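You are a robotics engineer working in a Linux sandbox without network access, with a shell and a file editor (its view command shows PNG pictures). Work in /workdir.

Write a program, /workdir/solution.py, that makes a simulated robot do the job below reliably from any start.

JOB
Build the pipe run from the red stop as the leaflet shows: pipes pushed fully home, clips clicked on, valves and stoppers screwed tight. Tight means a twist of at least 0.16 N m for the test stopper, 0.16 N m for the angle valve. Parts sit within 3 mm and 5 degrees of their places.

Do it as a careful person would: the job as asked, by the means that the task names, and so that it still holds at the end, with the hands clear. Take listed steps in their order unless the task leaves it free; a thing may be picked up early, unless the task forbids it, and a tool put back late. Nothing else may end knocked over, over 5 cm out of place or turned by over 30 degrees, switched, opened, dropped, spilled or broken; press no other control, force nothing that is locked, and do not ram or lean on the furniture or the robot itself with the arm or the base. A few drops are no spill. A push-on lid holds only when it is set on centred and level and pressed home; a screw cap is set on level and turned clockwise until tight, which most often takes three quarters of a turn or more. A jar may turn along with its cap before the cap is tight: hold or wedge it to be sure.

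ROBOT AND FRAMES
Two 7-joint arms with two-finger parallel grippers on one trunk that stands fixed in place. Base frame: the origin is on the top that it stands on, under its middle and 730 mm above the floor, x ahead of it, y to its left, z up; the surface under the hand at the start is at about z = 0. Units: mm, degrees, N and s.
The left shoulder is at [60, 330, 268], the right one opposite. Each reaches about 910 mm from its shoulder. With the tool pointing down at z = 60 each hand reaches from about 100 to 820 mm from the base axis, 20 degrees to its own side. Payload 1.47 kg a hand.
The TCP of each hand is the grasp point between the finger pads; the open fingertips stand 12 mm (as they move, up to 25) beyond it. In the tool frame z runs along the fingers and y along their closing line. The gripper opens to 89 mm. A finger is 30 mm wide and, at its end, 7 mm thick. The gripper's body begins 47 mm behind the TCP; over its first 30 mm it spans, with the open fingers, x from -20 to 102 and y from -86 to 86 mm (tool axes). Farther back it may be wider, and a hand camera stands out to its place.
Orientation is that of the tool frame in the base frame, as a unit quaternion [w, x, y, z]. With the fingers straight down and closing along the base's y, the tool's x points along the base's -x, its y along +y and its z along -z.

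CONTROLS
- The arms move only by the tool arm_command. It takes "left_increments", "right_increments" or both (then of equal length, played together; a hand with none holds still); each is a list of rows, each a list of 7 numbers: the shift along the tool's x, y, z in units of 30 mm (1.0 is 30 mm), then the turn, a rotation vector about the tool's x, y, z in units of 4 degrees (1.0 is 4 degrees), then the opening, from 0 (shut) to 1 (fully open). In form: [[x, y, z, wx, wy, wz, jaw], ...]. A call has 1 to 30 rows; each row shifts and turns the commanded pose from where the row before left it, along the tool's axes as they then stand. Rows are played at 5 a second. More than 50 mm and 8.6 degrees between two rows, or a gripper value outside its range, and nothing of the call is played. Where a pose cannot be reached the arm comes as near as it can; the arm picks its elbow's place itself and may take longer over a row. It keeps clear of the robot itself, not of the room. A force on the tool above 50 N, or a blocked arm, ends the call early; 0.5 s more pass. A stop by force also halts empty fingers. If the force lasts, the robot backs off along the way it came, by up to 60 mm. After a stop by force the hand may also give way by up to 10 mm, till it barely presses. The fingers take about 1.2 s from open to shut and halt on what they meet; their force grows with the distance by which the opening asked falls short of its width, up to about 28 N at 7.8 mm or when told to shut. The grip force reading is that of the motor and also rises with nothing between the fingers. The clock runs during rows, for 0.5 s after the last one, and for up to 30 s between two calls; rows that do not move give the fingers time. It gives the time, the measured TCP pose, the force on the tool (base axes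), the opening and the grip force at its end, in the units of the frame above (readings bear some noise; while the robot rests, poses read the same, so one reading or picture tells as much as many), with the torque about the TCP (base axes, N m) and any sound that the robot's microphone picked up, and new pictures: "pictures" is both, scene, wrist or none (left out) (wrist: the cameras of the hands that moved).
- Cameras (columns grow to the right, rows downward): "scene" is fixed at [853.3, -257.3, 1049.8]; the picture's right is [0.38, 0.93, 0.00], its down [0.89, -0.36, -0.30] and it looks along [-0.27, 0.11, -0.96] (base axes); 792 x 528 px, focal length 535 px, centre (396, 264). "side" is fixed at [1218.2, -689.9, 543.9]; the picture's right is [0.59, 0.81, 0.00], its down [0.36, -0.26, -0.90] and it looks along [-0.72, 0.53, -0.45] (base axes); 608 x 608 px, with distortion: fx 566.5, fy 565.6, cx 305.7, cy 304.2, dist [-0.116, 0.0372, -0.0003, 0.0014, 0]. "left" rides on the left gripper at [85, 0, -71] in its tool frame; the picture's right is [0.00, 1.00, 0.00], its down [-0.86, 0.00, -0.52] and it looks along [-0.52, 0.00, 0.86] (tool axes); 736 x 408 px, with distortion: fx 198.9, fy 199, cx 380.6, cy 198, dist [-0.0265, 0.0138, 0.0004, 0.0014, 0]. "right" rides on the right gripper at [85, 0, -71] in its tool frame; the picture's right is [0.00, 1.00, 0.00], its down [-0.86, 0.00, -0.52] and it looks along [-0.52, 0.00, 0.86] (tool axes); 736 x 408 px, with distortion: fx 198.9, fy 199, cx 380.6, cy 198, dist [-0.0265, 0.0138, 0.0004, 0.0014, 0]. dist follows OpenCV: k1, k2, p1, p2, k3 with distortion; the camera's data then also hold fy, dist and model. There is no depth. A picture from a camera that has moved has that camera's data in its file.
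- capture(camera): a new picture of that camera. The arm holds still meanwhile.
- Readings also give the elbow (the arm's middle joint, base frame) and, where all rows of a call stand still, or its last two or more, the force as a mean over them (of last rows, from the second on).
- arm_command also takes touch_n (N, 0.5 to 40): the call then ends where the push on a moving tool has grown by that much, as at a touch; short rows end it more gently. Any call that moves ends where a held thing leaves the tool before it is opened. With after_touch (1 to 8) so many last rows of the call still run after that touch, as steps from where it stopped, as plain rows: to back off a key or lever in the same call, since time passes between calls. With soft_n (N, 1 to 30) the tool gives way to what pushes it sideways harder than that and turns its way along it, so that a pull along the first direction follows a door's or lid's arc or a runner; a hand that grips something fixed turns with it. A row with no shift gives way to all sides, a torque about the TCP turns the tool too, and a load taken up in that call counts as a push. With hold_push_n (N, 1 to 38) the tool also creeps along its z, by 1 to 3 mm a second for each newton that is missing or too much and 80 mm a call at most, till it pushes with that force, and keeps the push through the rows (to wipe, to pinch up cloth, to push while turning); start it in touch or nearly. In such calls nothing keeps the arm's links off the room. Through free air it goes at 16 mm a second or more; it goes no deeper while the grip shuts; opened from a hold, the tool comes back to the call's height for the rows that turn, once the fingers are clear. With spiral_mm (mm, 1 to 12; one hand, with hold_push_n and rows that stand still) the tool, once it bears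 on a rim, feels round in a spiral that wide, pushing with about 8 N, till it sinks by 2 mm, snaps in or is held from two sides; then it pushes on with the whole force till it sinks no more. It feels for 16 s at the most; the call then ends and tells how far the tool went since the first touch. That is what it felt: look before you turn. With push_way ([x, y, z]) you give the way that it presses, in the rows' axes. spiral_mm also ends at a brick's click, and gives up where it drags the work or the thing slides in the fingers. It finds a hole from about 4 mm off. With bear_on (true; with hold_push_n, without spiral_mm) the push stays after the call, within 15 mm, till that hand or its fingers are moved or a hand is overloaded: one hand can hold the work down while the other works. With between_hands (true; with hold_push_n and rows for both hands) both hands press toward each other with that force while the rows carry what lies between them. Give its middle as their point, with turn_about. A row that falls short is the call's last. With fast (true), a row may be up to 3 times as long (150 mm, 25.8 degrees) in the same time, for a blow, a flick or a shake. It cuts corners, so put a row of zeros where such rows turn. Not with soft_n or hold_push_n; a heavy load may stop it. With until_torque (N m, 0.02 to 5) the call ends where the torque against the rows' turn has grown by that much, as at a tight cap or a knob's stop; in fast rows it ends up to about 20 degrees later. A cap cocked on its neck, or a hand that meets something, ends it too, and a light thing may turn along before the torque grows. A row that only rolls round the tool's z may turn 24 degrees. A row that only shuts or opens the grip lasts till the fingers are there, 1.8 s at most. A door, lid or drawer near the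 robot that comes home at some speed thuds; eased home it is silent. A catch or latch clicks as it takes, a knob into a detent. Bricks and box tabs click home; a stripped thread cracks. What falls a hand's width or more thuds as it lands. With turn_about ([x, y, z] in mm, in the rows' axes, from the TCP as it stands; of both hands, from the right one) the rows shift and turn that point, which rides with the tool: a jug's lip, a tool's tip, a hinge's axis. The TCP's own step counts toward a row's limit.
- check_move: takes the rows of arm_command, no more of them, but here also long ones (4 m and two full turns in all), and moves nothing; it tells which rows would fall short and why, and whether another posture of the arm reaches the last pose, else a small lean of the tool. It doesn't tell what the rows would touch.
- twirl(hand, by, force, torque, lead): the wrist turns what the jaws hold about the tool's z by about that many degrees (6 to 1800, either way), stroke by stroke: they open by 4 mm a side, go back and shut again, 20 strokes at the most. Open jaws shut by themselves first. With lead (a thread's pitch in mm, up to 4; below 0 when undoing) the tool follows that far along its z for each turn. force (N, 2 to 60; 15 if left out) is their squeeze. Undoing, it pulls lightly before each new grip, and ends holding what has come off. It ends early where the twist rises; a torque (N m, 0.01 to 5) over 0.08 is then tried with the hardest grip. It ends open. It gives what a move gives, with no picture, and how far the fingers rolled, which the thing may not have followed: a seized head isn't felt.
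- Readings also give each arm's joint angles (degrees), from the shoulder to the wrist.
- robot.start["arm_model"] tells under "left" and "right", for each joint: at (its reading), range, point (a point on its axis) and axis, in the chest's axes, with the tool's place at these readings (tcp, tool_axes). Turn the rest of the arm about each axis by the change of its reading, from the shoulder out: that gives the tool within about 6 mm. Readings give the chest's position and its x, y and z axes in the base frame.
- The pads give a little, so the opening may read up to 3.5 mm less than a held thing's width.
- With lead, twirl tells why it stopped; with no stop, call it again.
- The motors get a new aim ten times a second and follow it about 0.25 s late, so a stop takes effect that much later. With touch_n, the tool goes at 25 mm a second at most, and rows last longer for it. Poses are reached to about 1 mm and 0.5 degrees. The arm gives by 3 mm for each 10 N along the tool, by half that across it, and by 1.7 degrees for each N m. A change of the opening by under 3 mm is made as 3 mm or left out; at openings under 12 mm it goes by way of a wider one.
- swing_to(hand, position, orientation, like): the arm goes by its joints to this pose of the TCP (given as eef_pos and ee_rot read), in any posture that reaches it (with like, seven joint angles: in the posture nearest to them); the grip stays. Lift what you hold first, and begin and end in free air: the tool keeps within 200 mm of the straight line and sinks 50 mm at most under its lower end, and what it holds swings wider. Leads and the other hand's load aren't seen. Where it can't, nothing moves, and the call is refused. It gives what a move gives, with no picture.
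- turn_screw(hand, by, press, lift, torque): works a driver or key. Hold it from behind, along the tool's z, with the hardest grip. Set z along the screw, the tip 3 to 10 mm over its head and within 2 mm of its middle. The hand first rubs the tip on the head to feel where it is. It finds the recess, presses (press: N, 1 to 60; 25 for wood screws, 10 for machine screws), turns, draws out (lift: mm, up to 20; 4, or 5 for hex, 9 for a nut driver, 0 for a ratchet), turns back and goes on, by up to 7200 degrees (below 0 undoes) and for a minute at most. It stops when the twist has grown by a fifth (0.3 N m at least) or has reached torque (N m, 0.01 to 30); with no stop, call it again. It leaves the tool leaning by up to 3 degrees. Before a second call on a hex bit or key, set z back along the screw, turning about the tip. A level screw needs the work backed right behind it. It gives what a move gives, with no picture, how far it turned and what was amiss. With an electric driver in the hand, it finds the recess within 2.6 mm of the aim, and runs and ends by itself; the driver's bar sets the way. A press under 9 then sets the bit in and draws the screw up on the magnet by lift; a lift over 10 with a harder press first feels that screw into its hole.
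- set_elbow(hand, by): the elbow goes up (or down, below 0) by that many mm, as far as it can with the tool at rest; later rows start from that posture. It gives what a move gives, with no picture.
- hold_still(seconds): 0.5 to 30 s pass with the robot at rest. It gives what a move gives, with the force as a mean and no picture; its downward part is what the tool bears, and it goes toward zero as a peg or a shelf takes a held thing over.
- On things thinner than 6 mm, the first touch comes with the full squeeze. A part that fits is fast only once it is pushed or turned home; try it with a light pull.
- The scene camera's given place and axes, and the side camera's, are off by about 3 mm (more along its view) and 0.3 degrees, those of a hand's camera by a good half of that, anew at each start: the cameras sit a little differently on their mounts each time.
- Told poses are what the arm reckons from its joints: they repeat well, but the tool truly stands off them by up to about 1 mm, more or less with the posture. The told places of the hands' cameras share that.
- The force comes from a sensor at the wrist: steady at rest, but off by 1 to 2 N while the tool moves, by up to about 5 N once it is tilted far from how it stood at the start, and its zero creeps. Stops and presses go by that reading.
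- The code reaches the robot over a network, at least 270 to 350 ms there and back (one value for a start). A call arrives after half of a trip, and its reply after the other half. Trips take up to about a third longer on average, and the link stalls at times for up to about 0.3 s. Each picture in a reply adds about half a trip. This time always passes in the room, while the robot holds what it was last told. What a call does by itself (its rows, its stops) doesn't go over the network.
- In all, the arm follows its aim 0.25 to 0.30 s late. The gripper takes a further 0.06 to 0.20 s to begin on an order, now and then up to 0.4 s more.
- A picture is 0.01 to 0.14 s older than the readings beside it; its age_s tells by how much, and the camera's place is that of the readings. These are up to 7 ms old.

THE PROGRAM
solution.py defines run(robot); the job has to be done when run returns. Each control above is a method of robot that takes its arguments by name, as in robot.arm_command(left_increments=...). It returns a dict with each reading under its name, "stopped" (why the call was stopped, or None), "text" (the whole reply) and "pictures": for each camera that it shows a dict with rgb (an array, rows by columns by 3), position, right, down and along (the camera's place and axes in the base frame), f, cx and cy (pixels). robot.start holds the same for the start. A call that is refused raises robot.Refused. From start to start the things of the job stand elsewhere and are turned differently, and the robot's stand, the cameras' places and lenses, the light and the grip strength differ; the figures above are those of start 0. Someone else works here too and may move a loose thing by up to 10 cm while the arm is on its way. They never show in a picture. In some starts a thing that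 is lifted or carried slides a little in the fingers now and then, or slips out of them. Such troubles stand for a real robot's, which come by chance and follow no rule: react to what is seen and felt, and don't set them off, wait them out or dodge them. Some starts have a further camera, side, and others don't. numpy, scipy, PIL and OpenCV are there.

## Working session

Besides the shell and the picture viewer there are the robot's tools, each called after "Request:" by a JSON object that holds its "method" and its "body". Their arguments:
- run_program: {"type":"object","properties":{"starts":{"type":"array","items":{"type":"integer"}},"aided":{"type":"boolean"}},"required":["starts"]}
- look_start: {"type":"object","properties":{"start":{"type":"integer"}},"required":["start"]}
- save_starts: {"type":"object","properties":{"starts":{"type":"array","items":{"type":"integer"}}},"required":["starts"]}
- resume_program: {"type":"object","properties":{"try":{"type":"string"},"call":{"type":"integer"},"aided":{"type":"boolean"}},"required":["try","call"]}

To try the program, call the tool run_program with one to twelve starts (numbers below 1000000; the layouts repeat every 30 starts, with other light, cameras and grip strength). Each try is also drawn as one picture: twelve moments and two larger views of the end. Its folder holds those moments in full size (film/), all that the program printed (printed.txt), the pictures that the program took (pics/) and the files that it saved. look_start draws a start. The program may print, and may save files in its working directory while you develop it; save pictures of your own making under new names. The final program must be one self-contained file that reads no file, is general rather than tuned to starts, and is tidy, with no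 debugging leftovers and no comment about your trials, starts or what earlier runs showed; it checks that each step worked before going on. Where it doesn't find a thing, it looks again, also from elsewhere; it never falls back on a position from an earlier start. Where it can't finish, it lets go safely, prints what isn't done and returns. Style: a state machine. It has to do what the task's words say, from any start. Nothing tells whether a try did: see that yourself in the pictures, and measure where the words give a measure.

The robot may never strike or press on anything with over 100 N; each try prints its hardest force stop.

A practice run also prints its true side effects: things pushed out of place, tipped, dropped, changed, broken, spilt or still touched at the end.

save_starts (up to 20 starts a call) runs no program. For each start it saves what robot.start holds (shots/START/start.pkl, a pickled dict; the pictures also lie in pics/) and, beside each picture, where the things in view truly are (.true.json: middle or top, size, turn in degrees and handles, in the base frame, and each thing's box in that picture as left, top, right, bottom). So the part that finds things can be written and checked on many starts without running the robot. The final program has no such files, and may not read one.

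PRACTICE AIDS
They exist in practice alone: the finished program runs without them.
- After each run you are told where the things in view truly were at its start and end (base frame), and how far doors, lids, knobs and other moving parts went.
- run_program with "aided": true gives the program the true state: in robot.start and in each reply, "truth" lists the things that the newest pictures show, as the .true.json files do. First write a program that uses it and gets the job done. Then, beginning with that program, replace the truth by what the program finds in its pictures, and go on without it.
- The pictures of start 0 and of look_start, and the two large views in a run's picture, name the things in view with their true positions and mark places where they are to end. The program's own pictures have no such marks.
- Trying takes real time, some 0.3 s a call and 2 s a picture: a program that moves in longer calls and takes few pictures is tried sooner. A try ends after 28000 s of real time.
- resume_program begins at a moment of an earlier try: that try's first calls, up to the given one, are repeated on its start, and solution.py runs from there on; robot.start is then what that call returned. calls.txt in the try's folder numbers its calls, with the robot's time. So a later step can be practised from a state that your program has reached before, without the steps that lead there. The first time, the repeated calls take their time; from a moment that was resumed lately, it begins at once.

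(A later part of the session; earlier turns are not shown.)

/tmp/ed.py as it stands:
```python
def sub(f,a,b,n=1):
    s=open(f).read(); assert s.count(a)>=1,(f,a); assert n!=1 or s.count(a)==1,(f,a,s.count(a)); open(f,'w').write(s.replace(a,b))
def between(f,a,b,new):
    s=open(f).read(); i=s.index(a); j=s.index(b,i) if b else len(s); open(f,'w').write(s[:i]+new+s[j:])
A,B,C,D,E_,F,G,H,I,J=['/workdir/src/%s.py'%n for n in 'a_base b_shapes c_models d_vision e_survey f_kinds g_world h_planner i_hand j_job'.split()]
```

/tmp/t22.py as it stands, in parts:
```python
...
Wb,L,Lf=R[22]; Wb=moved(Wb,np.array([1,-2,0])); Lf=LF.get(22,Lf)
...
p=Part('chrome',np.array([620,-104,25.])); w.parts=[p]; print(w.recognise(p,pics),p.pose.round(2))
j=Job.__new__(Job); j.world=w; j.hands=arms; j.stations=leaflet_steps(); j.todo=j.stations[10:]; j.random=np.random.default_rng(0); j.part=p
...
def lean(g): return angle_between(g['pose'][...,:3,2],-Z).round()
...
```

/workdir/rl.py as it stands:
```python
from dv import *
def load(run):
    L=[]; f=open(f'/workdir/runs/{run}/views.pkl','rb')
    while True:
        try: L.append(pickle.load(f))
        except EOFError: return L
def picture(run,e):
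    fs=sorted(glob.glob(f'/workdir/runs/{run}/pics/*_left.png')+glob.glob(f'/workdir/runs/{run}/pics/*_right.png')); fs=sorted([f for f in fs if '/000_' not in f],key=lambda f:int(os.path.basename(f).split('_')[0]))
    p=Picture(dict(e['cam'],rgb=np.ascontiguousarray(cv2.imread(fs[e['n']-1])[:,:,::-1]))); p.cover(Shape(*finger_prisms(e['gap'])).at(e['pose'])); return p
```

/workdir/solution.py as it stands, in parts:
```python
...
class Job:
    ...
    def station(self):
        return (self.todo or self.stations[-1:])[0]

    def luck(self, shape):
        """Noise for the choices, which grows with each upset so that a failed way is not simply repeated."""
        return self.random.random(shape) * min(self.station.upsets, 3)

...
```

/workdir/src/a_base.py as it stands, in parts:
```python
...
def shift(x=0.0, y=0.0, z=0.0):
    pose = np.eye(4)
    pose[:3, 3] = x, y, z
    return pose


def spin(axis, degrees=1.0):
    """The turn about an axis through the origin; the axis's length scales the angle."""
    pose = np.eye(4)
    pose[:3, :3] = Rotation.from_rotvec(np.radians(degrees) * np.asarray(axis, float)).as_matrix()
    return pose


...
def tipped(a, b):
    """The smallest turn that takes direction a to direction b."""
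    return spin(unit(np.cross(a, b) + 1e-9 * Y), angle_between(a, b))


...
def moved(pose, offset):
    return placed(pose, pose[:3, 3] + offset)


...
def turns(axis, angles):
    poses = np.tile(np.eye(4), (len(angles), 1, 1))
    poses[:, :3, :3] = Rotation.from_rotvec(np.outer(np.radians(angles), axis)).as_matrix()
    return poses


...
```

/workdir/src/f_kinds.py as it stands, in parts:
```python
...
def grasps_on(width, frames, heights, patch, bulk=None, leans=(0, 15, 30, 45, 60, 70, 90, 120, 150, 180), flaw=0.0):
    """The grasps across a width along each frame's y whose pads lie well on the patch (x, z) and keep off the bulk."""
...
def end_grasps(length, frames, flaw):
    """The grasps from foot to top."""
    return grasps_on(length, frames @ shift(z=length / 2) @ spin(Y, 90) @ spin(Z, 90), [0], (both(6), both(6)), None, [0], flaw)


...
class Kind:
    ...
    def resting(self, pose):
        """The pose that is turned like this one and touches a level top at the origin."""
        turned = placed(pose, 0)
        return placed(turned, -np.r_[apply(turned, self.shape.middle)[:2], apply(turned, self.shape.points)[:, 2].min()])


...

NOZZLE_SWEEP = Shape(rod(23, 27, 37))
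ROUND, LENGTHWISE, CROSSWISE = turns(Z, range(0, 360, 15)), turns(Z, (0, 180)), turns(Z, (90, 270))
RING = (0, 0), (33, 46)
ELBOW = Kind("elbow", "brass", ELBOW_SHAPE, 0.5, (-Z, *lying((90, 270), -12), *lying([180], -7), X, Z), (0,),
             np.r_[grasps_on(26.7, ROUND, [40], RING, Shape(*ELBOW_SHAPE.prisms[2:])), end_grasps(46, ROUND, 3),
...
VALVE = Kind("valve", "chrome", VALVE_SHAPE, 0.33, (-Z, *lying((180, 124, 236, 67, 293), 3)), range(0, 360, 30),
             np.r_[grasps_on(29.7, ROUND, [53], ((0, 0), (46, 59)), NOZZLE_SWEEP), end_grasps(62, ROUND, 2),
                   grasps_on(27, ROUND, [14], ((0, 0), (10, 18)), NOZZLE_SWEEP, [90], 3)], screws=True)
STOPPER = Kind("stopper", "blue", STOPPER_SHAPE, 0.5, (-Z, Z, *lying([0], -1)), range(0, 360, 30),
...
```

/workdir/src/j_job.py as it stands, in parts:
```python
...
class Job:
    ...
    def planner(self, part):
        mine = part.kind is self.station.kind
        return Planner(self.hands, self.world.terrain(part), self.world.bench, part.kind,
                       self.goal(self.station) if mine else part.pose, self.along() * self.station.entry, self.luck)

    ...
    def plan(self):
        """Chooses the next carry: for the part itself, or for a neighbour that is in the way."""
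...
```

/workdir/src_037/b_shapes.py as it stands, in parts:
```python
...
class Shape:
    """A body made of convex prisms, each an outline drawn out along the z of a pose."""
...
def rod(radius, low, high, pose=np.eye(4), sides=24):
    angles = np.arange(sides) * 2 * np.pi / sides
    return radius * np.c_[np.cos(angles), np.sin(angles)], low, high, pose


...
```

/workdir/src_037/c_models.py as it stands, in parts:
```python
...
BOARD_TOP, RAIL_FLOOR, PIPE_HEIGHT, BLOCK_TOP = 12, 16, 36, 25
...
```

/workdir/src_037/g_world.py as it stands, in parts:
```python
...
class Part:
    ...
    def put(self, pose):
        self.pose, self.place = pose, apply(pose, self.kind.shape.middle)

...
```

```bash
cd /workdir; export OMP_NUM_THREADS=1 OPENBLAS_NUM_THREADS=1; python - <<'E'
import sys; sys.path.insert(0,'/tmp')
from ed import *
sub(F,"NOZZLE_SWEEP = Shape(rod(23, 27, 37))\n","NOZZLE = Shape(rod(6.5, 0, 24, shift(z=32) @ spin(Y, 90)))\n")
sub(F,"""grasps_on(29.7, ROUND, [53], ((0, 0), (46, 59)), NOZZLE_SWEEP), end_grasps(62, ROUND, 2),
                   grasps_on(27, ROUND, [14], ((0, 0), (10, 18)), NOZZLE_SWEEP, [90], 3)], screws=True)""",
"""grasps_on(29.7, ROUND, [53], KNOB, NOZZLE, [0]), end_grasps(62, ROUND, 2),
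                   grasps_on(29.7, turns(Z, range(0, 360, 8)), (53, 56), KNOB, NOZZLE, (30, 45, 60, 70, 90)),
                   grasps_on(27, ROUND, [14], ((0, 0), (10, 18)), NOZZLE, [90], 3)], screws=True)""")
sub(F,"RING = (0, 0), (33, 46)\n","RING, KNOB = ((0, 0), (33, 46)), ((0, 0), (46, 59))\n")
E
cat > /tmp/t22c.py <<'E'
from t22 import *
print(len(VALVE.grasps)); G=VALVE.grasps; G=G[(lean(G)==0)]; print(len(G), sorted(set(map(tuple,np.c_[np.hypot(*G['pose'][:,:2,3].T),G['pose'][:,2,3],G['flaw']].round(1)))))
rng=np.random.default_rng(1)
for k in range(24):
    down=VALVE.downs[1+k%5]; P=VALVE.resting(tipped(down,-Z)@spin(Z,rng.normal()*2))
    P=Wb@shift(rng.uniform(-380,380),rng.choice([-160,-130,-70,10,130]),BOARD_TOP+rng.uniform(-.7,.7))@spin(Z,rng.uniform(0,360))@P
    p.put(P); txt='%d (%4d %4d) '%(k%5,*p.place[:2]); t=time.time()
    for n in range(5):
        h=j.planner(p).plan(p.pose)
        if not h: txt+='FAIL'; break
        txt+=' %s%.1f[w%d l%d z%d f%.1f]'%(h.arm.name[0],h.cost,h.grasp['width'],lean(h.grasp),h.grasp['pose'][2,3],h.grasp['flaw'])
        if h.final: break
        p.put(moved(h.target@spin(Z,rng.normal()*2),rng.normal(size=3)*(1,1,.5)))
    print(txt,'%.0fs'%(time.time()-t),flush=True)
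E
cd /tmp; python t22c.py
```

```text
True [[  -0.82   -0.36    0.45  608.71]
 [   0.43    0.16    0.89 -132.36]
 [  -0.39    0.92    0.03   25.48]
 [   0.      0.      0.      1.  ]]
7664
432 [(np.float64(0.0), np.float64(65.1), np.float64(1.8)), (np.float64(0.0), np.float64(69.1), np.float64(1.6)), (np.float64(0.0), np.float64(72.6), np.float64(2.3)), (np.float64(7.0), np.float64(65.1), np.float64(2.6)), (np.float64(7.0), np.float64(69.1), np.float64(2.7)), (np.float64(7.0), np.float64(72.6), np.float64(3.2))]
0 ( 696  370)  l22.5[w29 l90 z53 f1.5] r13.0[w29 l45 z66 f2.1] r1.8[w29 l0 z69 f1.6] 6s
1 ( 696 -121)  r12.4[w29 l60 z61 f1.5] r1.8[w29 l0 z69 f1.6] 2s
2 ( 696   16)  l12.8[w29 l60 z61 f1.5] r1.8[w29 l0 z69 f1.6] 2s
3 ( 406  121)  l18.5[w29 l60 z56 f2.8] r1.8[w29 l0 z69 f1.6] 2s
4 ( 526  135)  l18.9[w29 l60 z54 f2.5] r1.8[w29 l0 z69 f1.6] 2s
0 ( 406  270)  l23.1[w29 l90 z53 f1.5] l13.1[w29 l70 z58 f1.5] r1.8[w29 l0 z69 f1.6] 7s
1 ( 405 -346)  l13.3[w29 l60 z61 f1.5] r1.8[w29 l0 z69 f1.6] 2s
2 ( 525 -237)  r13.1[w29 l60 z62 f1.9] r1.8[w29 l0 z69 f1.6] 1s
3 ( 606  276)  l28.5[w62 l90 z31 f4.9] l13.1[w29 l60 z64 f1.8] r1.8[w29 l0 z69 f1.6] 6s
4 ( 405 -216)  r14.2[w29 l60 z56 f2.8] r1.8[w29 l0 z69 f1.6] 1s
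0 ( 606  199)  l24.6[w62 l90 z31 f4.0] r13.3[w29 l60 z62 f1.9] r1.8[w29 l0 z69 f1.6] 7s
1 ( 526 -156)  r23.3[w62 l90 z31 f3.4] r13.0[w29 l60 z61 f1.5] r1.8[w29 l0 z69 f1.6] 7s
2 ( 606  -11)  l13.5[w29 l70 z61 f1.8] r1.8[w29 l0 z69 f1.6] 2s
3 ( 666  236)  l15.6[w29 l70 z62 f2.0] l1.8[w29 l0 z69 f1.6] 1s
4 ( 606   19)  l14.0[w29 l45 z59 f2.5] r1.8[w29 l0 z69 f1.6] 1s
0 ( 666  381)  l17.0[w29 l70 z51 f2.5] l1.8[w29 l0 z69 f1.6] 2s
1 ( 406  -55)  r13.4[w29 l60 z64 f1.8] r1.8[w29 l0 z69 f1.6] 2s
2 ( 406  399)  l13.8[w29 l60 z61 f1.5] l1.8[w29 l0 z69 f1.6] 2s
3 ( 606   23)  l12.7[w29 l60 z64 f1.8] r1.8[w29 l0 z69 f1.6] 2s
4 ( 406  407)  l14.5[w29 l60 z62 f1.9] l1.8[w29 l0 z69 f1.6] 2s
0 ( 695 -331)  r12.9[w29 l60 z61 f1.5] r1.8[w29 l0 z69 f1.6] 2s
1 ( 606  107)  l23.4[w62 l90 z31 f3.8] l13.2[w29 l60 z62 f1.9] r1.8[w29 l0 z69 f1.6] 6s
2 ( 606  112)  l23.5[w62 l90 z31 f3.4] r13.5[w29 l60 z62 f1.9] r1.8[w29 l0 z69 f1.6] 6s
3 ( 695 -317)  r12.7[w29 l45 z66 f2.1] r1.8[w29 l0 z69 f1.6] 2s
```

```bash
cd /workdir; export OMP_NUM_THREADS=1 OPENBLAS_NUM_THREADS=1; python - <<'E'
import sys; sys.path.insert(0,'/tmp')
from ed import *
sub(J,"min(self.station.upsets, 3)","min(self.station.upsets + self.station.plans // 5, 3)")
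sub(J,"which grows with each upset so that","which grows with upsets and detours so that")
E
./mk; tail -3 solution.py; ls runs; df -h /workdir | tail -1; du -sh runs
```

```text
        reply = self.robot.capture(camera=camera); DEV['truth'] = reply.get('truth', []); return reply
def run(robot):
    Job(Spy(robot)).run()
002_start1
004_start1
005_start1
006_start1
007_start1
008_start1
009_start1
010_start1
011_start1
012_start1
013_start1
014_start1
015_start1
016_start1
017_start10
017_start9
018_start10
018_start9
019_start1
020_start1
021_start1
022_start1
023_start1
024_start1
025_start1
026_start1
027_start2
027_start22
028_start13
028_start14
028_start24
028_start26
028_start29
028_start5
029_start10
030_start1
030_start10
030_start13
030_start22
030_start26
030_start3
031_start22
031_start26
032_start26
033_start26
034_start26
035_start26
036_start0
036_start13
036_start22
036_start26
036_start3
036_start5
037_start0
037_start10
037_start13
037_start19
037_start2
037_start22
037_start24
037_start26
037_start3
037_start5
038_start13
038_start2
038_start26
/dev/vda        252G  4.2G   78G   6% /
2.3G	runs
```

Request:
{"method": "run_program", "body": {"starts": [101,102,104,105,106,107,108,110,111,113,115,117], "aided": true}}

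```text
start 101: the program ran to its end; ended at 2411 s after 1279 calls; force stops 0; side effects: none; picture: runs/039_start101/film.png
truly, at the start (base frame, mm): brass elbow middle [387.0, -54.0, 35.0], turned -52.0 degrees; copper pipe middle [560.0, -105.0, 27.0], turned 90.0 degrees; brass tee middle [533.0, -315.0, 35.0], turned 23.0 degrees; copper pipe middle [560.0, 30.0, 27.0], turned 90.0 degrees; brass tee middle [412.0, 447.0, 29.0], turned 93.0 degrees; copper pipe middle [560.0, 165.0, 27.0], turned 90.0 degrees; brass elbow middle [367.0, 346.0, 35.0], turned 52.0 degrees; pipe clip middle [561.0, -189.0, 20.0], turned 146.0 degrees; pipe clip middle [663.0, 130.0, 20.0], turned 79.0 degrees; pipe clip middle [709.0, 358.0, 20.0], turned 1.0 degrees; test stopper middle [504.0, -245.0, 26.0], turned 58.0 degrees; angle valve middle [657.0, -354.0, 25.0], turned -79.0 degrees; angle valve middle [678.0, 19.0, 25.0], turned -165.0 degrees; test stopper middle [598.0, 396.0, 26.0], turned 111.0 degrees; mounting rail middle [465.0, 30.0, 23.0], turned 90.0 degrees; leaflet middle [203.0, -36.0, 133.0], turned 101.0 degrees
truly, at the end (base frame, mm): brass elbow middle [466.0, -156.0, 39.0], turned 91.0 degrees; copper pipe middle [466.0, -103.0, 36.0], turned 90.0 degrees; brass tee middle [466.0, -43.0, 39.0], turned 90.0 degrees; copper pipe middle [466.0, 17.0, 36.0], turned -91.0 degrees; brass tee middle [466.0, 77.0, 39.0], turned -89.0 degrees; copper pipe middle [466.0, 137.0, 36.0], turned -90.0 degrees; brass elbow middle [466.0, 191.0, 39.0], turned -89.0 degrees; pipe clip middle [466.0, -103.0, 34.0], turned -90.0 degrees; pipe clip middle [466.0, 17.0, 34.0], turned 90.0 degrees; pipe clip middle [466.0, 137.0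, 34.0], turned 92.0 degrees; test stopper middle [466.0, -162.0, 74.0], turned -27.0 degrees; angle valve middle [469.0, -43.0, 83.0], turned 90.0 degrees; angle valve middle [466.0, 80.0, 83.0], turned -179.0 degrees; test stopper middle [466.0, 197.0, 74.0], turned 178.0 degrees; kitchen scale tare button middle [255.0, 784.0, 49.0], slid to -0.0 (shut 0.0, open 2.0)
truly, parts that move: kitchen scale tare button slides from 0 (shut) to 2 (open) mm: -0 at the start, -0 to -0 on the way, -0 at the end
The pipe run is built.

start 102: the program ran to its end; ended at 2788 s after 1522 calls; force stops 0; side effects: none; picture: runs/039_start102/film.png
truly, at the start (base frame, mm): brass elbow middle [380.0, -302.0, 35.0], turned 20.0 degrees; copper pipe middle [560.0, -155.0, 27.0], turned 90.0 degrees; brass tee middle [616.0, -388.0, 35.0], turned 122.0 degrees; copper pipe middle [560.0, -20.0, 27.0], turned 90.0 degrees; brass tee middle [551.0, 360.0, 35.0], turned 32.0 degrees; copper pipe middle [560.0, 115.0, 27.0], turned 90.0 degrees; brass elbow middle [394.0, 293.0, 35.0], turned -74.0 degrees; pipe clip middle [623.0, 30.0, 20.0], turned -129.0 degrees; pipe clip middle [685.0, -247.0, 20.0], turned -164.0 degrees; pipe clip middle [547.0, 198.0, 20.0], turned 166.0 degrees; test stopper middle [635.0, -189.0, 26.0], turned -145.0 degrees; angle valve middle [543.0, -416.0, 24.0], turned -134.0 degrees; angle valve middle [688.0, 112.0, 25.0], turned -136.0 degrees; test stopper middle [685.0, 276.0, 26.0], turned 96.0 degrees; leaflet middle [221.0, 75.0, 133.0], turned 93.0 degrees; mounting rail middle [465.0, -20.0, 23.0], turned 90.0 degrees
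truly, at the end (base frame, mm): brass elbow middle [466.0, -206.0, 39.0], turned 90.0 degrees; copper pipe middle [466.0, -152.0, 36.0], turned 90.0 degrees; brass tee middle [466.0, -92.0, 39.0], turned 90.0 degrees; copper pipe middle [466.0, -32.0, 36.0], turned -90.0 degrees; brass tee middle [466.0, 28.0, 39.0], turned 91.0 degrees; copper pipe middle [466.0, 88.0, 36.0], turned -90.0 degrees; brass elbow middle [466.0, 142.0, 39.0], turned -88.0 degrees; pipe clip middle [466.0, -33.0, 34.0], turned 90.0 degrees; pipe clip middle [466.0, -153.0, 34.0], turned -90.0 degrees; pipe clip middle [466.0, 87.0, 34.0], turned 90.0 degrees; test stopper middle [466.0, -212.0, 74.0], turned -168.0 degrees; angle valve middle [469.0, 26.0, 83.0], turned 49.0 degrees; angle valve middle [468.0, -95.0, 83.0], turned 30.0 degrees; test stopper middle [466.0, 148.0, 74.0], turned 164.0 degrees; kitchen scale middle [200.0, 820.0, 39.0], turned 0.0 degrees
truly, parts that move: kitchen scale tare button slides from 0 (shut) to 2 (open) mm: -0 at the start, -0 to -0 on the way, -0 at the end
pipe 1: stopped in row 2 (left hand): the held thing left the tool; the commanded pose is now the measured one
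pipe 2: no pipe was found
clip 1: stopped in row 9 (right hand): the held thing left the tool; the commanded pose is now the measured one
clip 2: stopped in row 4 (left hand): the held thing left the tool; the commanded pose is now the measured one
clip 3: stopped in row 6 (left hand): the held thing left the tool; the commanded pose is now the measured one
valve on tee 1: stopped in row 5 (right hand): the held thing left the tool; the commanded pose is now the measured one
valve on tee 1: stopped in row 4 (right hand): the held thing left the tool; the commanded pose is now the measured one
valve on tee 2: no valve was found
The pipe run is built.

start 104: the program ran to its end; ended at 2072 s after 1245 calls; force stops 0; side effects: run top3 on the floor; picture: runs/039_start104/film.png
truly, at the start (base frame, mm): brass elbow middle [445.0, -311.0, 35.0], turned 64.0 degrees; copper pipe middle [560.0, -155.0, 27.0], turned 90.0 degrees; brass tee middle [633.0, -135.0, 35.0], turned -71.0 degrees; copper pipe middle [560.0, -20.0, 27.0], turned 90.0 degrees; brass tee middle [600.0, 374.0, 35.0], turned 22.0 degrees; copper pipe middle [560.0, 115.0, 27.0], turned 90.0 degrees; brass elbow middle [408.0, 257.0, 35.0], turned -46.0 degrees; pipe clip middle [621.0, 89.0, 20.0], turned 22.0 degrees; pipe clip middle [653.0, 159.0, 20.0], turned -113.0 degrees; pipe clip middle [697.0, 77.0, 20.0], turned -65.0 degrees; test stopper middle [537.0, -242.0, 26.0], turned -68.0 degrees; angle valve middle [692.0, -215.0, 29.0], turned 35.0 degrees; angle valve middle [716.0, 301.0, 22.0], turned -47.0 degrees; test stopper middle [699.0, 208.0, 26.0], turned -151.0 degrees; mounting rail middle [465.0, -20.0, 23.0], turned 90.0 degrees; pipe run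 job board middle [535.0, -20.0, 14.0], turned 90.0 degrees
truly, at the end (base frame, mm): brass elbow middle [466.0, -207.0, 39.0], turned 89.0 degrees; copper pipe middle [466.0, -153.0, 36.0], turned 90.0 degrees; brass tee middle [466.0, -93.0, 39.0], turned -88.0 degrees; copper pipe middle [466.0, -33.0, 36.0], turned -90.0 degrees; brass tee middle [466.0, 27.0, 39.0], turned 90.0 degrees; copper pipe middle [466.0, 87.0, 36.0], turned -90.0 degrees; brass elbow middle [466.0, 141.0, 39.0], turned -90.0 degrees; pipe clip middle [466.0, -33.0, 34.0], turned -90.0 degrees; pipe clip middle [466.0, 87.0, 34.0], turned -90.0 degrees; pipe clip middle [466.0, -153.0, 34.0], turned 90.0 degrees; test stopper middle [537.0, -243.0, 26.0], turned -68.0 degrees; angle valve middle [466.0, -89.0, 83.0], turned -178.0 degrees; angle valve middle [917.0, 314.0, -717.0], turned 38.0 degrees; test stopper middle [699.0, 206.0, 26.0], turned -151.0 degrees; kitchen scale tare button middle [255.0, 734.0, 49.0], slid to -0.0 (shut 0.0, open 2.0); kitchen scale middle [200.0, 820.0, 39.0], turned 0.0 degrees
truly, parts that move: kitchen scale tare button slides from 0 (shut) to 2 (open) mm: -0 at the start, -0 to -0 on the way, -0 at the end
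valve on tee 2: no valve was found
valve on tee 2: no valve was found
valve on tee 2: no valve was found
valve on tee 2: no valve was found
valve on tee 2: no valve was found
valve on tee 2: no valve was found
valve on tee 2: no valve was found
Not done: valve on tee 2, stopper on elbow 1, stopper on elbow 2, closing up the run

start 105: the program ran to its end; ended at 2325 s after 1256 calls; force stops 0; side effects: none; picture: runs/039_start105/film.png
truly, at the start (base frame, mm): brass elbow middle [455.0, -300.0, 35.0], turned 140.0 degrees; copper pipe middle [560.0, -155.0, 27.0], turned 90.0 degrees; brass tee middle [618.0, -28.0, 35.0], turned 17.0 degrees; copper pipe middle [560.0, -20.0, 27.0], turned 90.0 degrees; brass tee middle [678.0, 106.0, 35.0], turned -88.0 degrees; copper pipe middle [560.0, 115.0, 27.0], turned 90.0 degrees; brass elbow middle [382.0, 223.0, 35.0], turned 12.0 degrees; pipe clip middle [689.0, -50.0, 20.0], turned -149.0 degrees; pipe clip middle [544.0, -233.0, 20.0], turned -93.0 degrees; pipe clip middle [676.0, -170.0, 20.0], turned -40.0 degrees; test stopper middle [680.0, -308.0, 26.0], turned 157.0 degrees; angle valve middle [682.0, -398.0, 25.0], turned 16.0 degrees; angle valve middle [501.0, 328.0, 25.0], turned -110.0 degrees; test stopper middle [678.0, 258.0, 26.0], turned 38.0 degrees; leaflet middle [226.0, 11.0, 133.0], turned 95.0 degrees; mounting rail middle [465.0, -20.0, 23.0], turned 90.0 degrees
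truly, at the end (base frame, mm): brass elbow middle [466.0, -207.0, 39.0], turned 91.0 degrees; copper pipe middle [465.0, -153.0, 36.0], turned 90.0 degrees; brass tee middle [465.0, -93.0, 39.0], turned 91.0 degrees; copper pipe middle [465.0, -33.0, 36.0], turned -91.0 degrees; brass tee middle [466.0, 27.0, 39.0], turned -90.0 degrees; copper pipe middle [466.0, 86.0, 36.0], turned -90.0 degrees; brass elbow middle [466.0, 140.0, 39.0], turned -88.0 degrees; pipe clip middle [465.0, 87.0, 34.0], turned 90.0 degrees; pipe clip middle [466.0, -153.0, 34.0], turned -90.0 degrees; pipe clip middle [466.0, -33.0, 34.0], turned 90.0 degrees; test stopper middle [466.0, -213.0, 74.0], turned 159.0 degrees; angle valve middle [462.0, -91.0, 83.0], turned -122.0 degrees; angle valve middle [466.0, 23.0, 83.0], turned 0.0 degrees; test stopper middle [465.0, 146.0, 74.0], turned -164.0 degrees; kitchen scale tare button middle [255.0, 734.0, 49.0], slid to -0.0 (shut 0.0, open 2.0); kitchen scale middle [200.0, 820.0, 39.0], turned 0.0 degrees
truly, parts that move: kitchen scale tare button slides from 0 (shut) to 2 (open) mm: -0 at the start, -0 to -0 on the way, -0 at the end
The pipe run is built.

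start 106: the program ran to its end; ended at 2648 s after 1458 calls; force stops 0; side effects: none; picture: runs/039_start106/film.png
truly, at the start (base frame, mm): brass elbow middle [411.0, -300.0, 35.0], turned -75.0 degrees; copper pipe middle [560.0, -155.0, 27.0], turned 90.0 degrees; brass tee middle [609.0, -385.0, 35.0], turned 62.0 degrees; copper pipe middle [560.0, -20.0, 27.0], turned 90.0 degrees; brass tee middle [596.0, 394.0, 31.0], turned 161.0 degrees; copper pipe middle [560.0, 115.0, 27.0], turned 90.0 degrees; brass elbow middle [361.0, 238.0, 35.0], turned -76.0 degrees; pipe clip middle [535.0, 225.0, 20.0], turned 31.0 degrees; pipe clip middle [511.0, -289.0, 20.0], turned -176.0 degrees; pipe clip middle [683.0, 32.0, 20.0], turned 163.0 degrees; test stopper middle [695.0, -179.0, 26.0], turned -177.0 degrees; angle valve middle [666.0, -79.0, 25.0], turned 153.0 degrees; angle valve middle [576.0, 202.0, 25.0], turned 156.0 degrees; test stopper middle [617.0, 144.0, 26.0], turned 48.0 degrees; leaflet middle [208.0, -14.0, 133.0], turned 94.0 degrees; mounting rail middle [465.0, -20.0, 23.0], turned 90.0 degrees
truly, at the end (base frame, mm): brass elbow middle [466.0, -206.0, 39.0], turned 91.0 degrees; copper pipe middle [465.0, -152.0, 36.0], turned 90.0 degrees; brass tee middle [465.0, -92.0, 39.0], turned 90.0 degrees; copper pipe middle [466.0, -33.0, 36.0], turned -90.0 degrees; brass tee middle [465.0, 27.0, 39.0], turned 90.0 degrees; copper pipe middle [466.0, 87.0, 36.0], turned -91.0 degrees; brass elbow middle [466.0, 141.0, 39.0], turned -89.0 degrees; pipe clip middle [466.0, 88.0, 34.0], turned 90.0 degrees; pipe clip middle [466.0, -152.0, 34.0], turned -90.0 degrees; pipe clip middle [466.0, -32.0, 34.0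], turned -89.0 degrees; test stopper middle [466.0, -212.0, 74.0], turned 91.0 degrees; angle valve middle [462.0, -92.0, 83.0], turned -89.0 degrees; angle valve middle [462.0, 29.0, 83.0], turned -119.0 degrees; test stopper middle [466.0, 147.0, 74.0], turned -152.0 degrees; kitchen scale tare button middle [255.0, 734.0, 49.0], slid to -0.0 (shut 0.0, open 2.0); kitchen scale middle [200.0, 820.0, 39.0], turned 0.0 degrees
truly, parts that move: kitchen scale tare button slides from 0 (shut) to 2 (open) mm: -0 at the start, -0 to -0 on the way, -0 at the end
pipe 2: stopped in row 8 (left hand): the held thing left the tool; the commanded pose is now the measured one
tee 2: stopped in row 10 (left hand): the held thing left the tool; the commanded pose is now the measured one
valve on tee 1: stopped in row 6 (right hand): the held thing left the tool; the commanded pose is now the measured one
The pipe run is built.

start 107: the program ran to its end; ended at 2634 s after 1417 calls; force stops 0; side effects: none; picture: runs/039_start107/film.png
truly, at the start (base frame, mm): brass elbow middle [337.0, -290.0, 30.0], turned 99.0 degrees; copper pipe middle [560.0, -155.0, 27.0], turned 90.0 degrees; brass tee middle [476.0, -406.0, 35.0], turned 103.0 degrees; copper pipe middle [560.0, -20.0, 27.0], turned 90.0 degrees; brass tee middle [502.0, 360.0, 35.0], turned -5.0 degrees; copper pipe middle [560.0, 115.0, 27.0], turned 90.0 degrees; brass elbow middle [360.0, 285.0, 35.0], turned -21.0 degrees; pipe clip middle [526.0, -298.0, 20.0], turned -176.0 degrees; pipe clip middle [495.0, 242.0, 20.0], turned -107.0 degrees; pipe clip middle [662.0, -160.0, 20.0], turned 112.0 degrees; test stopper middle [602.0, -214.0, 26.0], turned 114.0 degrees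; angle valve middle [635.0, -394.0, 25.0], turned -160.0 degrees; angle valve middle [656.0, 24.0, 25.0], turned 119.0 degrees; test stopper middle [570.0, 342.0, 26.0], turned 146.0 degrees; mounting rail middle [465.0, -20.0, 23.0], turned 90.0 degrees; leaflet middle [222.0, -27.0, 133.0], turned 92.0 degrees
truly, at the end (base frame, mm): brass elbow middle [466.0, -207.0, 39.0], turned 90.0 degrees; copper pipe middle [466.0, -153.0, 36.0], turned 90.0 degrees; brass tee middle [466.0, -94.0, 39.0], turned 90.0 degrees; copper pipe middle [466.0, -34.0, 36.0], turned -90.0 degrees; brass tee middle [466.0, 26.0, 39.0], turned -90.0 degrees; copper pipe middle [466.0, 85.0, 36.0], turned -89.0 degrees; brass elbow middle [465.0, 139.0, 39.0], turned -89.0 degrees; pipe clip middle [466.0, -153.0, 34.0], turned -90.0 degrees; pipe clip middle [466.0, 87.0, 34.0], turned 90.0 degrees; pipe clip middle [466.0, -33.0, 34.0], turned -90.0 degrees; test stopper middle [466.0, -213.0, 74.0], turned 31.0 degrees; angle valve middle [463.0, -94.0, 83.0], turned -90.0 degrees; angle valve middle [469.0, 28.0, 83.0], turned 124.0 degrees; test stopper middle [465.0, 145.0, 74.0], turned -30.0 degrees; kitchen scale tare button middle [255.0, 734.0, 49.0], slid to -0.0 (shut 0.0, open 2.0); kitchen scale middle [200.0, 820.0, 39.0], turned 0.0 degrees
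truly, parts that move: kitchen scale tare button slides from 0 (shut) to 2 (open) mm: -0 at the start, -0 to -0 on the way, -0 at the end
valve on tee 2: stopped in row 4 (right hand): the held thing left the tool; the commanded pose is now the measured one
The pipe run is built.

start 108: the program ran to its end; ended at 2251 s after 1213 calls; force stops 0; side effects: none; picture: runs/039_start108/film.png
truly, at the start (base frame, mm): brass elbow middle [412.0, -207.0, 35.0], turned -143.0 degrees; copper pipe middle [560.0, -55.0, 27.0], turned 90.0 degrees; brass tee middle [699.0, -170.0, 35.0], turned 106.0 degrees; copper pipe middle [560.0, 80.0, 27.0], turned 90.0 degrees; brass tee middle [514.0, 499.0, 30.0], turned 28.0 degrees; copper pipe middle [561.0, 215.0, 27.0], turned 90.0 degrees; brass elbow middle [386.0, 247.0, 35.0], turned 119.0 degrees; pipe clip middle [522.0, -274.0, 20.0], turned 147.0 degrees; pipe clip middle [673.0, -85.0, 20.0], turned -36.0 degrees; pipe clip middle [647.0, 223.0, 20.0], turned -99.0 degrees; test stopper middle [579.0, -131.0, 26.0], turned -180.0 degrees; angle valve middle [674.0, -305.0, 25.0], turned -122.0 degrees; angle valve middle [616.0, 97.0, 25.0], turned 30.0 degrees; test stopper middle [627.0, 139.0, 26.0], turned -60.0 degrees; mounting rail middle [465.0, 80.0, 23.0], turned 90.0 degrees; leaflet middle [208.0, 12.0, 133.0], turned 85.0 degrees
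truly, at the end (base frame, mm): brass elbow middle [466.0, -107.0, 39.0], turned 90.0 degrees; copper pipe middle [466.0, -53.0, 36.0], turned 90.0 degrees; brass tee middle [466.0, 7.0, 39.0], turned 90.0 degrees; copper pipe middle [466.0, 66.0, 36.0], turned -90.0 degrees; brass tee middle [466.0, 126.0, 39.0], turned 90.0 degrees; copper pipe middle [466.0, 186.0, 36.0], turned -90.0 degrees; brass elbow middle [465.0, 240.0, 39.0], turned -90.0 degrees; pipe clip middle [466.0, -52.0, 34.0], turned -88.0 degrees; pipe clip middle [466.0, 68.0, 34.0], turned 91.0 degrees; pipe clip middle [466.0, 188.0, 34.0], turned 90.0 degrees; test stopper middle [466.0, -113.0, 74.0], turned -116.0 degrees; angle valve middle [468.0, 10.0, 83.0], turned 147.0 degrees; angle valve middle [463.0, 128.0, 83.0], turned -119.0 degrees; test stopper middle [465.0, 246.0, 74.0], turned 148.0 degrees; kitchen scale tare button middle [255.0, 834.0, 49.0], slid to -0.0 (shut 0.0, open 2.0)
truly, parts that move: kitchen scale tare button slides from 0 (shut) to 2 (open) mm: -0 at the start, -0 to -0 on the way, -0 at the end
The pipe run is built.

start 110: the program ran to its end; ended at 1065 s after 644 calls; force stops 0; side effects: none; picture: runs/039_start110/film.png
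truly, at the start (base frame, mm): brass elbow middle [390.0, -261.0, 35.0], turned 65.0 degrees; copper pipe middle [560.0, -155.0, 27.0], turned 90.0 degrees; brass tee middle [625.0, -120.0, 35.0], turned 161.0 degrees; copper pipe middle [560.0, -20.0, 27.0], turned 90.0 degrees; brass tee middle [419.0, 372.0, 35.0], turned -163.0 degrees; copper pipe middle [560.0, 115.0, 27.0], turned 90.0 degrees; brass elbow middle [396.0, 98.0, 35.0], turned 91.0 degrees; pipe clip middle [630.0, 105.0, 20.0], turned 122.0 degrees; pipe clip middle [692.0, -112.0, 20.0], turned -143.0 degrees; pipe clip middle [520.0, 154.0, 20.0], turned -26.0 degrees; test stopper middle [604.0, -193.0, 26.0], turned -140.0 degrees; angle valve middle [642.0, -395.0, 25.0], turned -83.0 degrees; angle valve middle [557.0, 267.0, 25.0], turned 101.0 degrees; test stopper middle [649.0, -15.0, 26.0], turned 115.0 degrees; mounting rail middle [465.0, -20.0, 23.0], turned 90.0 degrees; pipe run job board middle [535.0, -20.0, 14.0], turned 90.0 degrees
truly, at the end (base frame, mm): brass elbow middle [465.0, -208.0, 39.0], turned 90.0 degrees; copper pipe middle [465.0, -154.0, 36.0], turned 90.0 degrees; brass tee middle [625.0, -123.0, 35.0], turned 161.0 degrees; copper pipe middle [465.0, -35.0, 36.0], turned -90.0 degrees; brass tee middle [465.0, -94.0, 39.0], turned 90.0 degrees; copper pipe middle [561.0, 112.0, 26.0], turned 90.0 degrees; brass elbow middle [396.0, 95.0, 35.0], turned 91.0 degrees; pipe clip middle [630.0, 102.0, 20.0], turned 120.0 degrees; pipe clip middle [692.0, -114.0, 20.0], turned -139.0 degrees; pipe clip middle [520.0, 152.0, 20.0], turned -30.0 degrees; test stopper middle [604.0, -196.0, 26.0], turned -140.0 degrees; angle valve middle [643.0, -397.0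, 25.0], turned -83.0 degrees; angle valve middle [557.0, 265.0, 25.0], turned 102.0 degrees; test stopper middle [650.0, -18.0, 26.0], turned 115.0 degrees; kitchen scale tare button middle [255.0, 734.0, 49.0], slid to -0.0 (shut 0.0, open 2.0); kitchen scale middle [200.0, 820.0, 39.0], turned 0.0 degrees
truly, parts that move: kitchen scale tare button slides from 0 (shut) to 2 (open) mm: -0 at the start, -0 to -0 on the way, -0 at the end
tee 2: no tee was found
tee 2: no tee was found
tee 2: no tee was found
tee 2: no tee was found
tee 2: no tee was found
tee 2: no tee was found
tee 2: no tee was found
Not done: tee 2, pipe 3, elbow 2, clip 1, clip 2, clip 3, valve on tee 1, valve on tee 2, stopper on elbow 1, stopper on elbow 2, closing up the run

start 111: the program ran to its end; ended at 2137 s after 1204 calls; force stops 0; side effects: none; picture: runs/039_start111/film.png
truly, at the start (base frame, mm): brass elbow middle [440.0, -189.0, 35.0], turned 12.0 degrees; copper pipe middle [560.0, -55.0, 27.0], turned 90.0 degrees; brass tee middle [587.0, -294.0, 35.0], turned 146.0 degrees; copper pipe middle [560.0, 80.0, 27.0], turned 90.0 degrees; brass tee middle [562.0, 316.0, 35.0], turned -20.0 degrees; copper pipe middle [560.0, 215.0, 27.0], turned 90.0 degrees; brass elbow middle [404.0, 340.0, 35.0], turned 4.0 degrees; pipe clip middle [707.0, 133.0, 20.0], turned 33.0 degrees; pipe clip middle [614.0, -64.0, 20.0], turned 109.0 degrees; pipe clip middle [614.0, 182.0, 20.0], turned -46.0 degrees; test stopper middle [619.0, -10.0, 26.0], turned -78.0 degrees; angle valve middle [554.0, -146.0, 25.0], turned -162.0 degrees; angle valve middle [694.0, 414.0, 25.0], turned -158.0 degrees; test stopper middle [517.0, 424.0, 26.0], turned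 -180.0 degrees; mounting rail middle [465.0, 80.0, 23.0], turned 90.0 degrees; leaflet middle [210.0, 12.0, 133.0], turned 82.0 degrees
truly, at the end (base frame, mm): brass elbow middle [466.0, -107.0, 39.0], turned 90.0 degrees; copper pipe middle [466.0, -53.0, 36.0], turned 90.0 degrees; brass tee middle [466.0, 7.0, 39.0], turned 90.0 degrees; copper pipe middle [466.0, 66.0, 36.0], turned -90.0 degrees; brass tee middle [466.0, 126.0, 39.0], turned -90.0 degrees; copper pipe middle [466.0, 186.0, 36.0], turned -90.0 degrees; brass elbow middle [466.0, 239.0, 39.0], turned -90.0 degrees; pipe clip middle [466.0, 68.0, 34.0], turned 90.0 degrees; pipe clip middle [466.0, -52.0, 34.0], turned -90.0 degrees; pipe clip middle [466.0, 188.0, 34.0], turned 89.0 degrees; test stopper middle [466.0, -113.0, 74.0], turned -2.0 degrees; angle valve middle [470.0, 6.0, 83.0], turned 87.0 degrees; angle valve middle [469.0, 128.0, 83.0], turned 121.0 degrees; test stopper middle [466.0, 245.0, 74.0], turned 102.0 degrees; kitchen scale tare button middle [255.0, 834.0, 49.0], slid to -0.0 (shut 0.0, open 2.0)
truly, parts that move: kitchen scale tare button slides from 0 (shut) to 2 (open) mm: -0 at the start, -0 to -0 on the way, -0 at the end
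The pipe run is built.

start 113: the program ran to its end; ended at 2708 s after 1436 calls; force stops 0; side effects: none; picture: runs/039_start113/film.png
truly, at the start (base frame, mm): brass elbow middle [421.0, -191.0, 35.0], turned -64.0 degrees; copper pipe middle [560.0, -55.0, 27.0], turned 90.0 degrees; brass tee middle [532.0, -256.0, 35.0], turned 81.0 degrees; copper pipe middle [560.0, 80.0, 27.0], turned 90.0 degrees; brass tee middle [696.0, 79.0, 35.0], turned 132.0 degrees; copper pipe middle [561.0, 215.0, 27.0], turned 90.0 degrees; brass elbow middle [444.0, 351.0, 35.0], turned -15.0 degrees; pipe clip middle [605.0, 37.0, 20.0], turned 86.0 degrees; pipe clip middle [698.0, 370.0, 20.0], turned -128.0 degrees; pipe clip middle [643.0, 420.0, 20.0], turned 113.0 degrees; test stopper middle [606.0, -191.0, 26.0], turned 38.0 degrees; angle valve middle [394.0, -308.0, 25.0], turned -64.0 degrees; angle valve middle [449.0, 474.0, 24.0], turned 113.0 degrees; test stopper middle [510.0, 478.0, 25.0], turned -148.0 degrees; mounting rail middle [465.0, 80.0, 23.0], turned 90.0 degrees; pipe run job board middle [535.0, 80.0, 14.0], turned 90.0 degrees
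truly, at the end (base frame, mm): brass elbow middle [466.0, -107.0, 39.0], turned 90.0 degrees; copper pipe middle [466.0, -53.0, 36.0], turned 90.0 degrees; brass tee middle [466.0, 7.0, 39.0], turned 90.0 degrees; copper pipe middle [466.0, 66.0, 36.0], turned 90.0 degrees; brass tee middle [466.0, 126.0, 39.0], turned -90.0 degrees; copper pipe middle [465.0, 186.0, 36.0], turned -90.0 degrees; brass elbow middle [465.0, 240.0, 39.0], turned -90.0 degrees; pipe clip middle [466.0, -53.0, 34.0], turned 90.0 degrees; pipe clip middle [466.0, 67.0, 34.0], turned 91.0 degrees; pipe clip middle [466.0, 187.0, 34.0], turned 90.0 degrees; test stopper middle [466.0, -113.0, 74.0], turned -3.0 degrees; angle valve middle [466.0, 10.0, 83.0], turned 179.0 degrees; angle valve middle [467.0, 130.0, 83.0], turned 160.0 degrees; test stopper middle [465.0, 246.0, 74.0], turned 163.0 degrees; kitchen scale tare button middle [255.0, 834.0, 49.0], slid to -0.0 (shut 0.0, open 2.0)
truly, parts that move: kitchen scale tare button slides from 0 (shut) to 2 (open) mm: -0 at the start, -0 to -0 on the way, -0 at the end
pipe 3: stopped in row 13 (left hand): the held thing left the tool; the commanded pose is now the measured one
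pipe 3: the pipe did not sink into its place
The pipe run is built.

start 115: the program ran to its end; ended at 2516 s after 1372 calls; force stops 0; side effects: none; picture: runs/039_start115/film.png
truly, at the start (base frame, mm): brass elbow middle [379.0, -304.0, 35.0], turned 51.0 degrees; copper pipe middle [560.0, -155.0, 27.0], turned 90.0 degrees; brass tee middle [496.0, -306.0, 35.0], turned -98.0 degrees; copper pipe middle [560.0, -20.0, 27.0], turned 90.0 degrees; brass tee middle [570.0, 243.0, 35.0], turned -124.0 degrees; copper pipe middle [560.0, 115.0, 27.0], turned 90.0 degrees; brass elbow middle [339.0, 254.0, 30.0], turned 129.0 degrees; pipe clip middle [669.0, -141.0, 20.0], turned -136.0 degrees; pipe clip middle [647.0, -194.0, 20.0], turned -74.0 degrees; pipe clip middle [701.0, 261.0, 20.0], turned 54.0 degrees; test stopper middle [556.0, -244.0, 26.0], turned 145.0 degrees; angle valve middle [678.0, -359.0, 25.0], turned -168.0 degrees; angle valve middle [690.0, -46.0, 25.0], turned 60.0 degrees; test stopper middle [703.0, 34.0, 26.0], turned 40.0 degrees; mounting rail middle [465.0, -20.0, 23.0], turned 90.0 degrees; pipe run job board middle [535.0, -20.0, 14.0], turned 90.0 degrees
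truly, at the end (base frame, mm): brass elbow middle [466.0, -206.0, 39.0], turned 92.0 degrees; copper pipe middle [466.0, -152.0, 36.0], turned 90.0 degrees; brass tee middle [466.0, -93.0, 39.0], turned -90.0 degrees; copper pipe middle [466.0, -33.0, 36.0], turned -90.0 degrees; brass tee middle [466.0, 27.0, 39.0], turned -90.0 degrees; copper pipe middle [466.0, 87.0, 36.0], turned -90.0 degrees; brass elbow middle [466.0, 141.0, 39.0], turned -89.0 degrees; pipe clip middle [466.0, -33.0, 34.0], turned 90.0 degrees; pipe clip middle [466.0, -153.0, 34.0], turned -89.0 degrees; pipe clip middle [466.0, 87.0, 34.0], turned 89.0 degrees; test stopper middle [466.0, -212.0, 74.0], turned -49.0 degrees; angle valve middle [462.0, -91.0, 83.0], turned -116.0 degrees; angle valve middle [469.0, 29.0, 83.0], turned 122.0 degrees; test stopper middle [466.0, 147.0, 74.0], turned -152.0 degrees; kitchen scale tare button middle [255.0, 734.0, 49.0], slid to -0.0 (shut 0.0, open 2.0); kitchen scale middle [200.0, 820.0, 39.0], turned 0.0 degrees
truly, parts that move: kitchen scale tare button slides from 0 (shut) to 2 (open) mm: -0 at the start, -0 to -0 on the way, -0 at the end
The pipe run is built.

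start 117: the program ran to its end; ended at 2393 s after 1331 calls; force stops 0; side effects: none; picture: runs/039_start117/film.png
truly, at the start (base frame, mm): brass elbow middle [384.0, -167.0, 35.0], turned 77.0 degrees; copper pipe middle [560.0, -155.0, 27.0], turned 90.0 degrees; brass tee middle [689.0, -245.0, 35.0], turned -126.0 degrees; copper pipe middle [560.0, -20.0, 27.0], turned 90.0 degrees; brass tee middle [543.0, 323.0, 35.0], turned -77.0 degrees; copper pipe middle [560.0, 115.0, 27.0], turned 90.0 degrees; brass elbow middle [382.0, 253.0, 35.0], turned -111.0 degrees; pipe clip middle [610.0, -122.0, 20.0], turned -89.0 degrees; pipe clip middle [671.0, 114.0, 20.0], turned -54.0 degrees; pipe clip middle [637.0, 162.0, 20.0], turned 106.0 degrees; test stopper middle [701.0, 2.0, 26.0], turned -156.0 degrees; angle valve middle [587.0, -410.0, 25.0], turned -107.0 degrees; angle valve middle [685.0, 366.0, 24.0], turned 164.0 degrees; test stopper middle [681.0, 297.0, 26.0], turned 157.0 degrees; mounting rail middle [465.0, -20.0, 23.0], turned 90.0 degrees; pipe run job board middle [535.0, -20.0, 14.0], turned 90.0 degrees
truly, at the end (base frame, mm): brass elbow middle [466.0, -207.0, 39.0], turned 90.0 degrees; copper pipe middle [466.0, -153.0, 36.0], turned 90.0 degrees; brass tee middle [466.0, -94.0, 39.0], turned -90.0 degrees; copper pipe middle [466.0, -34.0, 36.0], turned -90.0 degrees; brass tee middle [466.0, 26.0, 39.0], turned -90.0 degrees; copper pipe middle [465.0, 85.0, 36.0], turned -90.0 degrees; brass elbow middle [465.0, 139.0, 39.0], turned -90.0 degrees; pipe clip middle [466.0, -153.0, 34.0], turned -90.0 degrees; pipe clip middle [466.0, -33.0, 34.0], turned 90.0 degrees; pipe clip middle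 [466.0, 87.0, 34.0], turned -90.0 degrees; test stopper middle [466.0, -214.0, 74.0], turned -148.0 degrees; angle valve middle [463.0, -92.0, 83.0], turned -119.0 degrees; angle valve middle [464.0, 28.0, 83.0], turned -143.0 degrees; test stopper middle [465.0, 145.0, 74.0], turned 166.0 degrees; kitchen scale tare button middle [255.0, 734.0, 49.0], slid to -0.0 (shut 0.0, open 2.0); kitchen scale middle [200.0, 820.0, 39.0], turned 0.0 degrees
truly, parts that move: kitchen scale tare button slides from 0 (shut) to 2 (open) mm: -0 at the start, -0 to -0 on the way, -0 at the end
The pipe run is built.
```

```bash
cd /workdir; ls runs/039_start104; grep -n "recognise\|parts\|SETBACK" runs/039_start110/log.txt | cut -c1-260 | head -70
```

```text
calls.txt
film
film.png
log.txt
pics
printed.txt
solution.py
trace.txt
views.pkl
3:  parts bl(646 -13) bl(605 -192) br(390 -265) br(414 369) br(396 94) br(624 -117) co(560 -18) co(561 -153) co(559 113) wh(693 -107) wh(629 105) wh(518 154) wh?(544 273) wh?(654 -395) ch(646 -395) ch(549 265) ch?(541 141) ch?(727 -587)
5:  recognise brass elbow plain 0.96 ev 835  #6 at [ 390. -260.   35.] err [-0.1  1.1  0.1] tilt 1/0
23:  recognise copper pipe plain 0.76 ev 259 tumbled #14 at [ 560. -154.   28.] err [0.4 1.  0.8] tilt 6/4
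24:  recognise blue stopper plain 0.84 ev 366  #14 at [ 604. -192.   27.] err [-0.2  1.4  1.1] tilt 92/92
25:  recognise brass elbow plain 1.11 ev 387  #14 at [ 618. -117.   35.] err [153.2  87.2  -3.9] tilt 0/0
45:  recognise brass elbow plain 0.95 ev 850  #22 at [395.  98.  35.] err [-1.4  0.8  0.4] tilt 1/0
47:  recognise brass tee plain 0.87 ev 781  #25 at [418. 371.  35.] err [-1.3  0.1  0.5] tilt 1/0
77:  recognise copper pipe plain 0.93 ev 379  #36 at [560. -22.  27.] err [-1.5  0.1  0.8] tilt 20/10
78:  recognise blue stopper plain 0.72 ev 119  #36 at [648. -18.  31.] err [-0.8 -0.9  4.7] tilt 93/92
98:SETBACK no tee was found @776/1399
101:  parts bl(603 -191) br(394 97) br(618 -116) bl(647 -18) co(561 110) wh(693 -112) wh(630 101) wh(520 149) wh?(545 269) wh?(653 -403) ch(644 -399) ch(551 261) ch?(554 155) br?(238 521) co?(239 520) ch?(541 232) ch?(677 -139) ch?(556 43) ch?(525 104) ch?(625
103:  recognise brass elbow plain 0.16 ev -149 tumbled #48 at [230. 540.  41.] err [-165.7  445.3    5.6] tilt 131/0
105:SETBACK no tee was found @833/1475
108:  parts bl(603 -191) br(394 97) br(618 -116) bl(647 -18) co(561 110) wh(693 -112) wh(630 101) wh(520 149) wh?(546 269) ch(644 -400) ch(551 261) ch?(541 132) wh?(630 -399) ch?(539 229) ch?(675 -139) ch?(556 43) ch?(621 64) ch?(523 104) ch?(628 -52) ch?(618 
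110:SETBACK no tee was found @882/1523
113:  parts bl(603 -191) br(394 97) br(618 -116) bl(647 -18) co(561 110) wh(693 -112) wh(630 101) wh(520 149) wh?(546 269) wh?(652 -402) ch(644 -400) ch(552 262) ch?(541 133) co?(366 134) co?(623 -95) ch?(536 229) ch?(677 -140) ch?(555 42) ch?(523 104) ch?(618
115:SETBACK no tee was found @919/1561
118:  parts bl(603 -191) br(394 97) br(618 -116) bl(647 -18) co(561 110) wh(693 -112) wh(630 101) wh(520 149) wh?(545 269) wh?(653 -402) ch(644 -400) ch(550 261) ch?(532 125) co?(237 519) ch?(539 231) ch?(676 -138) ch?(556 42) ch?(622 65) ch?(628 -52) wh?(655 
120:SETBACK no tee was found @956/1601
123:  parts bl(603 -191) br(394 97) br(618 -116) bl(647 -18) co(561 110) wh(693 -112) wh(630 101) wh(520 149) wh?(545 269) ch(644 -400) ch(552 261) ch?(540 134) ch?(721 -591) wh?(628 -399) ch?(538 228) ch?(674 -138) ch?(556 42) ch?(620 64) ch?(627 -52) ch?(525
125:SETBACK no tee was found @992/1642
128:  parts bl(603 -191) br(394 97) br(618 -116) bl(647 -18) co(561 110) wh(693 -112) wh(630 101) wh(520 149) wh?(545 269) ch(645 -400) ch(551 261) ch?(541 130) br?(237 517) co?(239 516) wh?(632 -399) ch?(538 232) ch?(675 -138) ch?(556 42) ch?(523 103) ch?(620
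130:  recognise brass elbow plain 0.19 ev -113 tumbled #71 at [224. 543.  31.] err [-171.8  447.8   -4. ] tilt 132/0
132:SETBACK no tee was found @1044/1707
```

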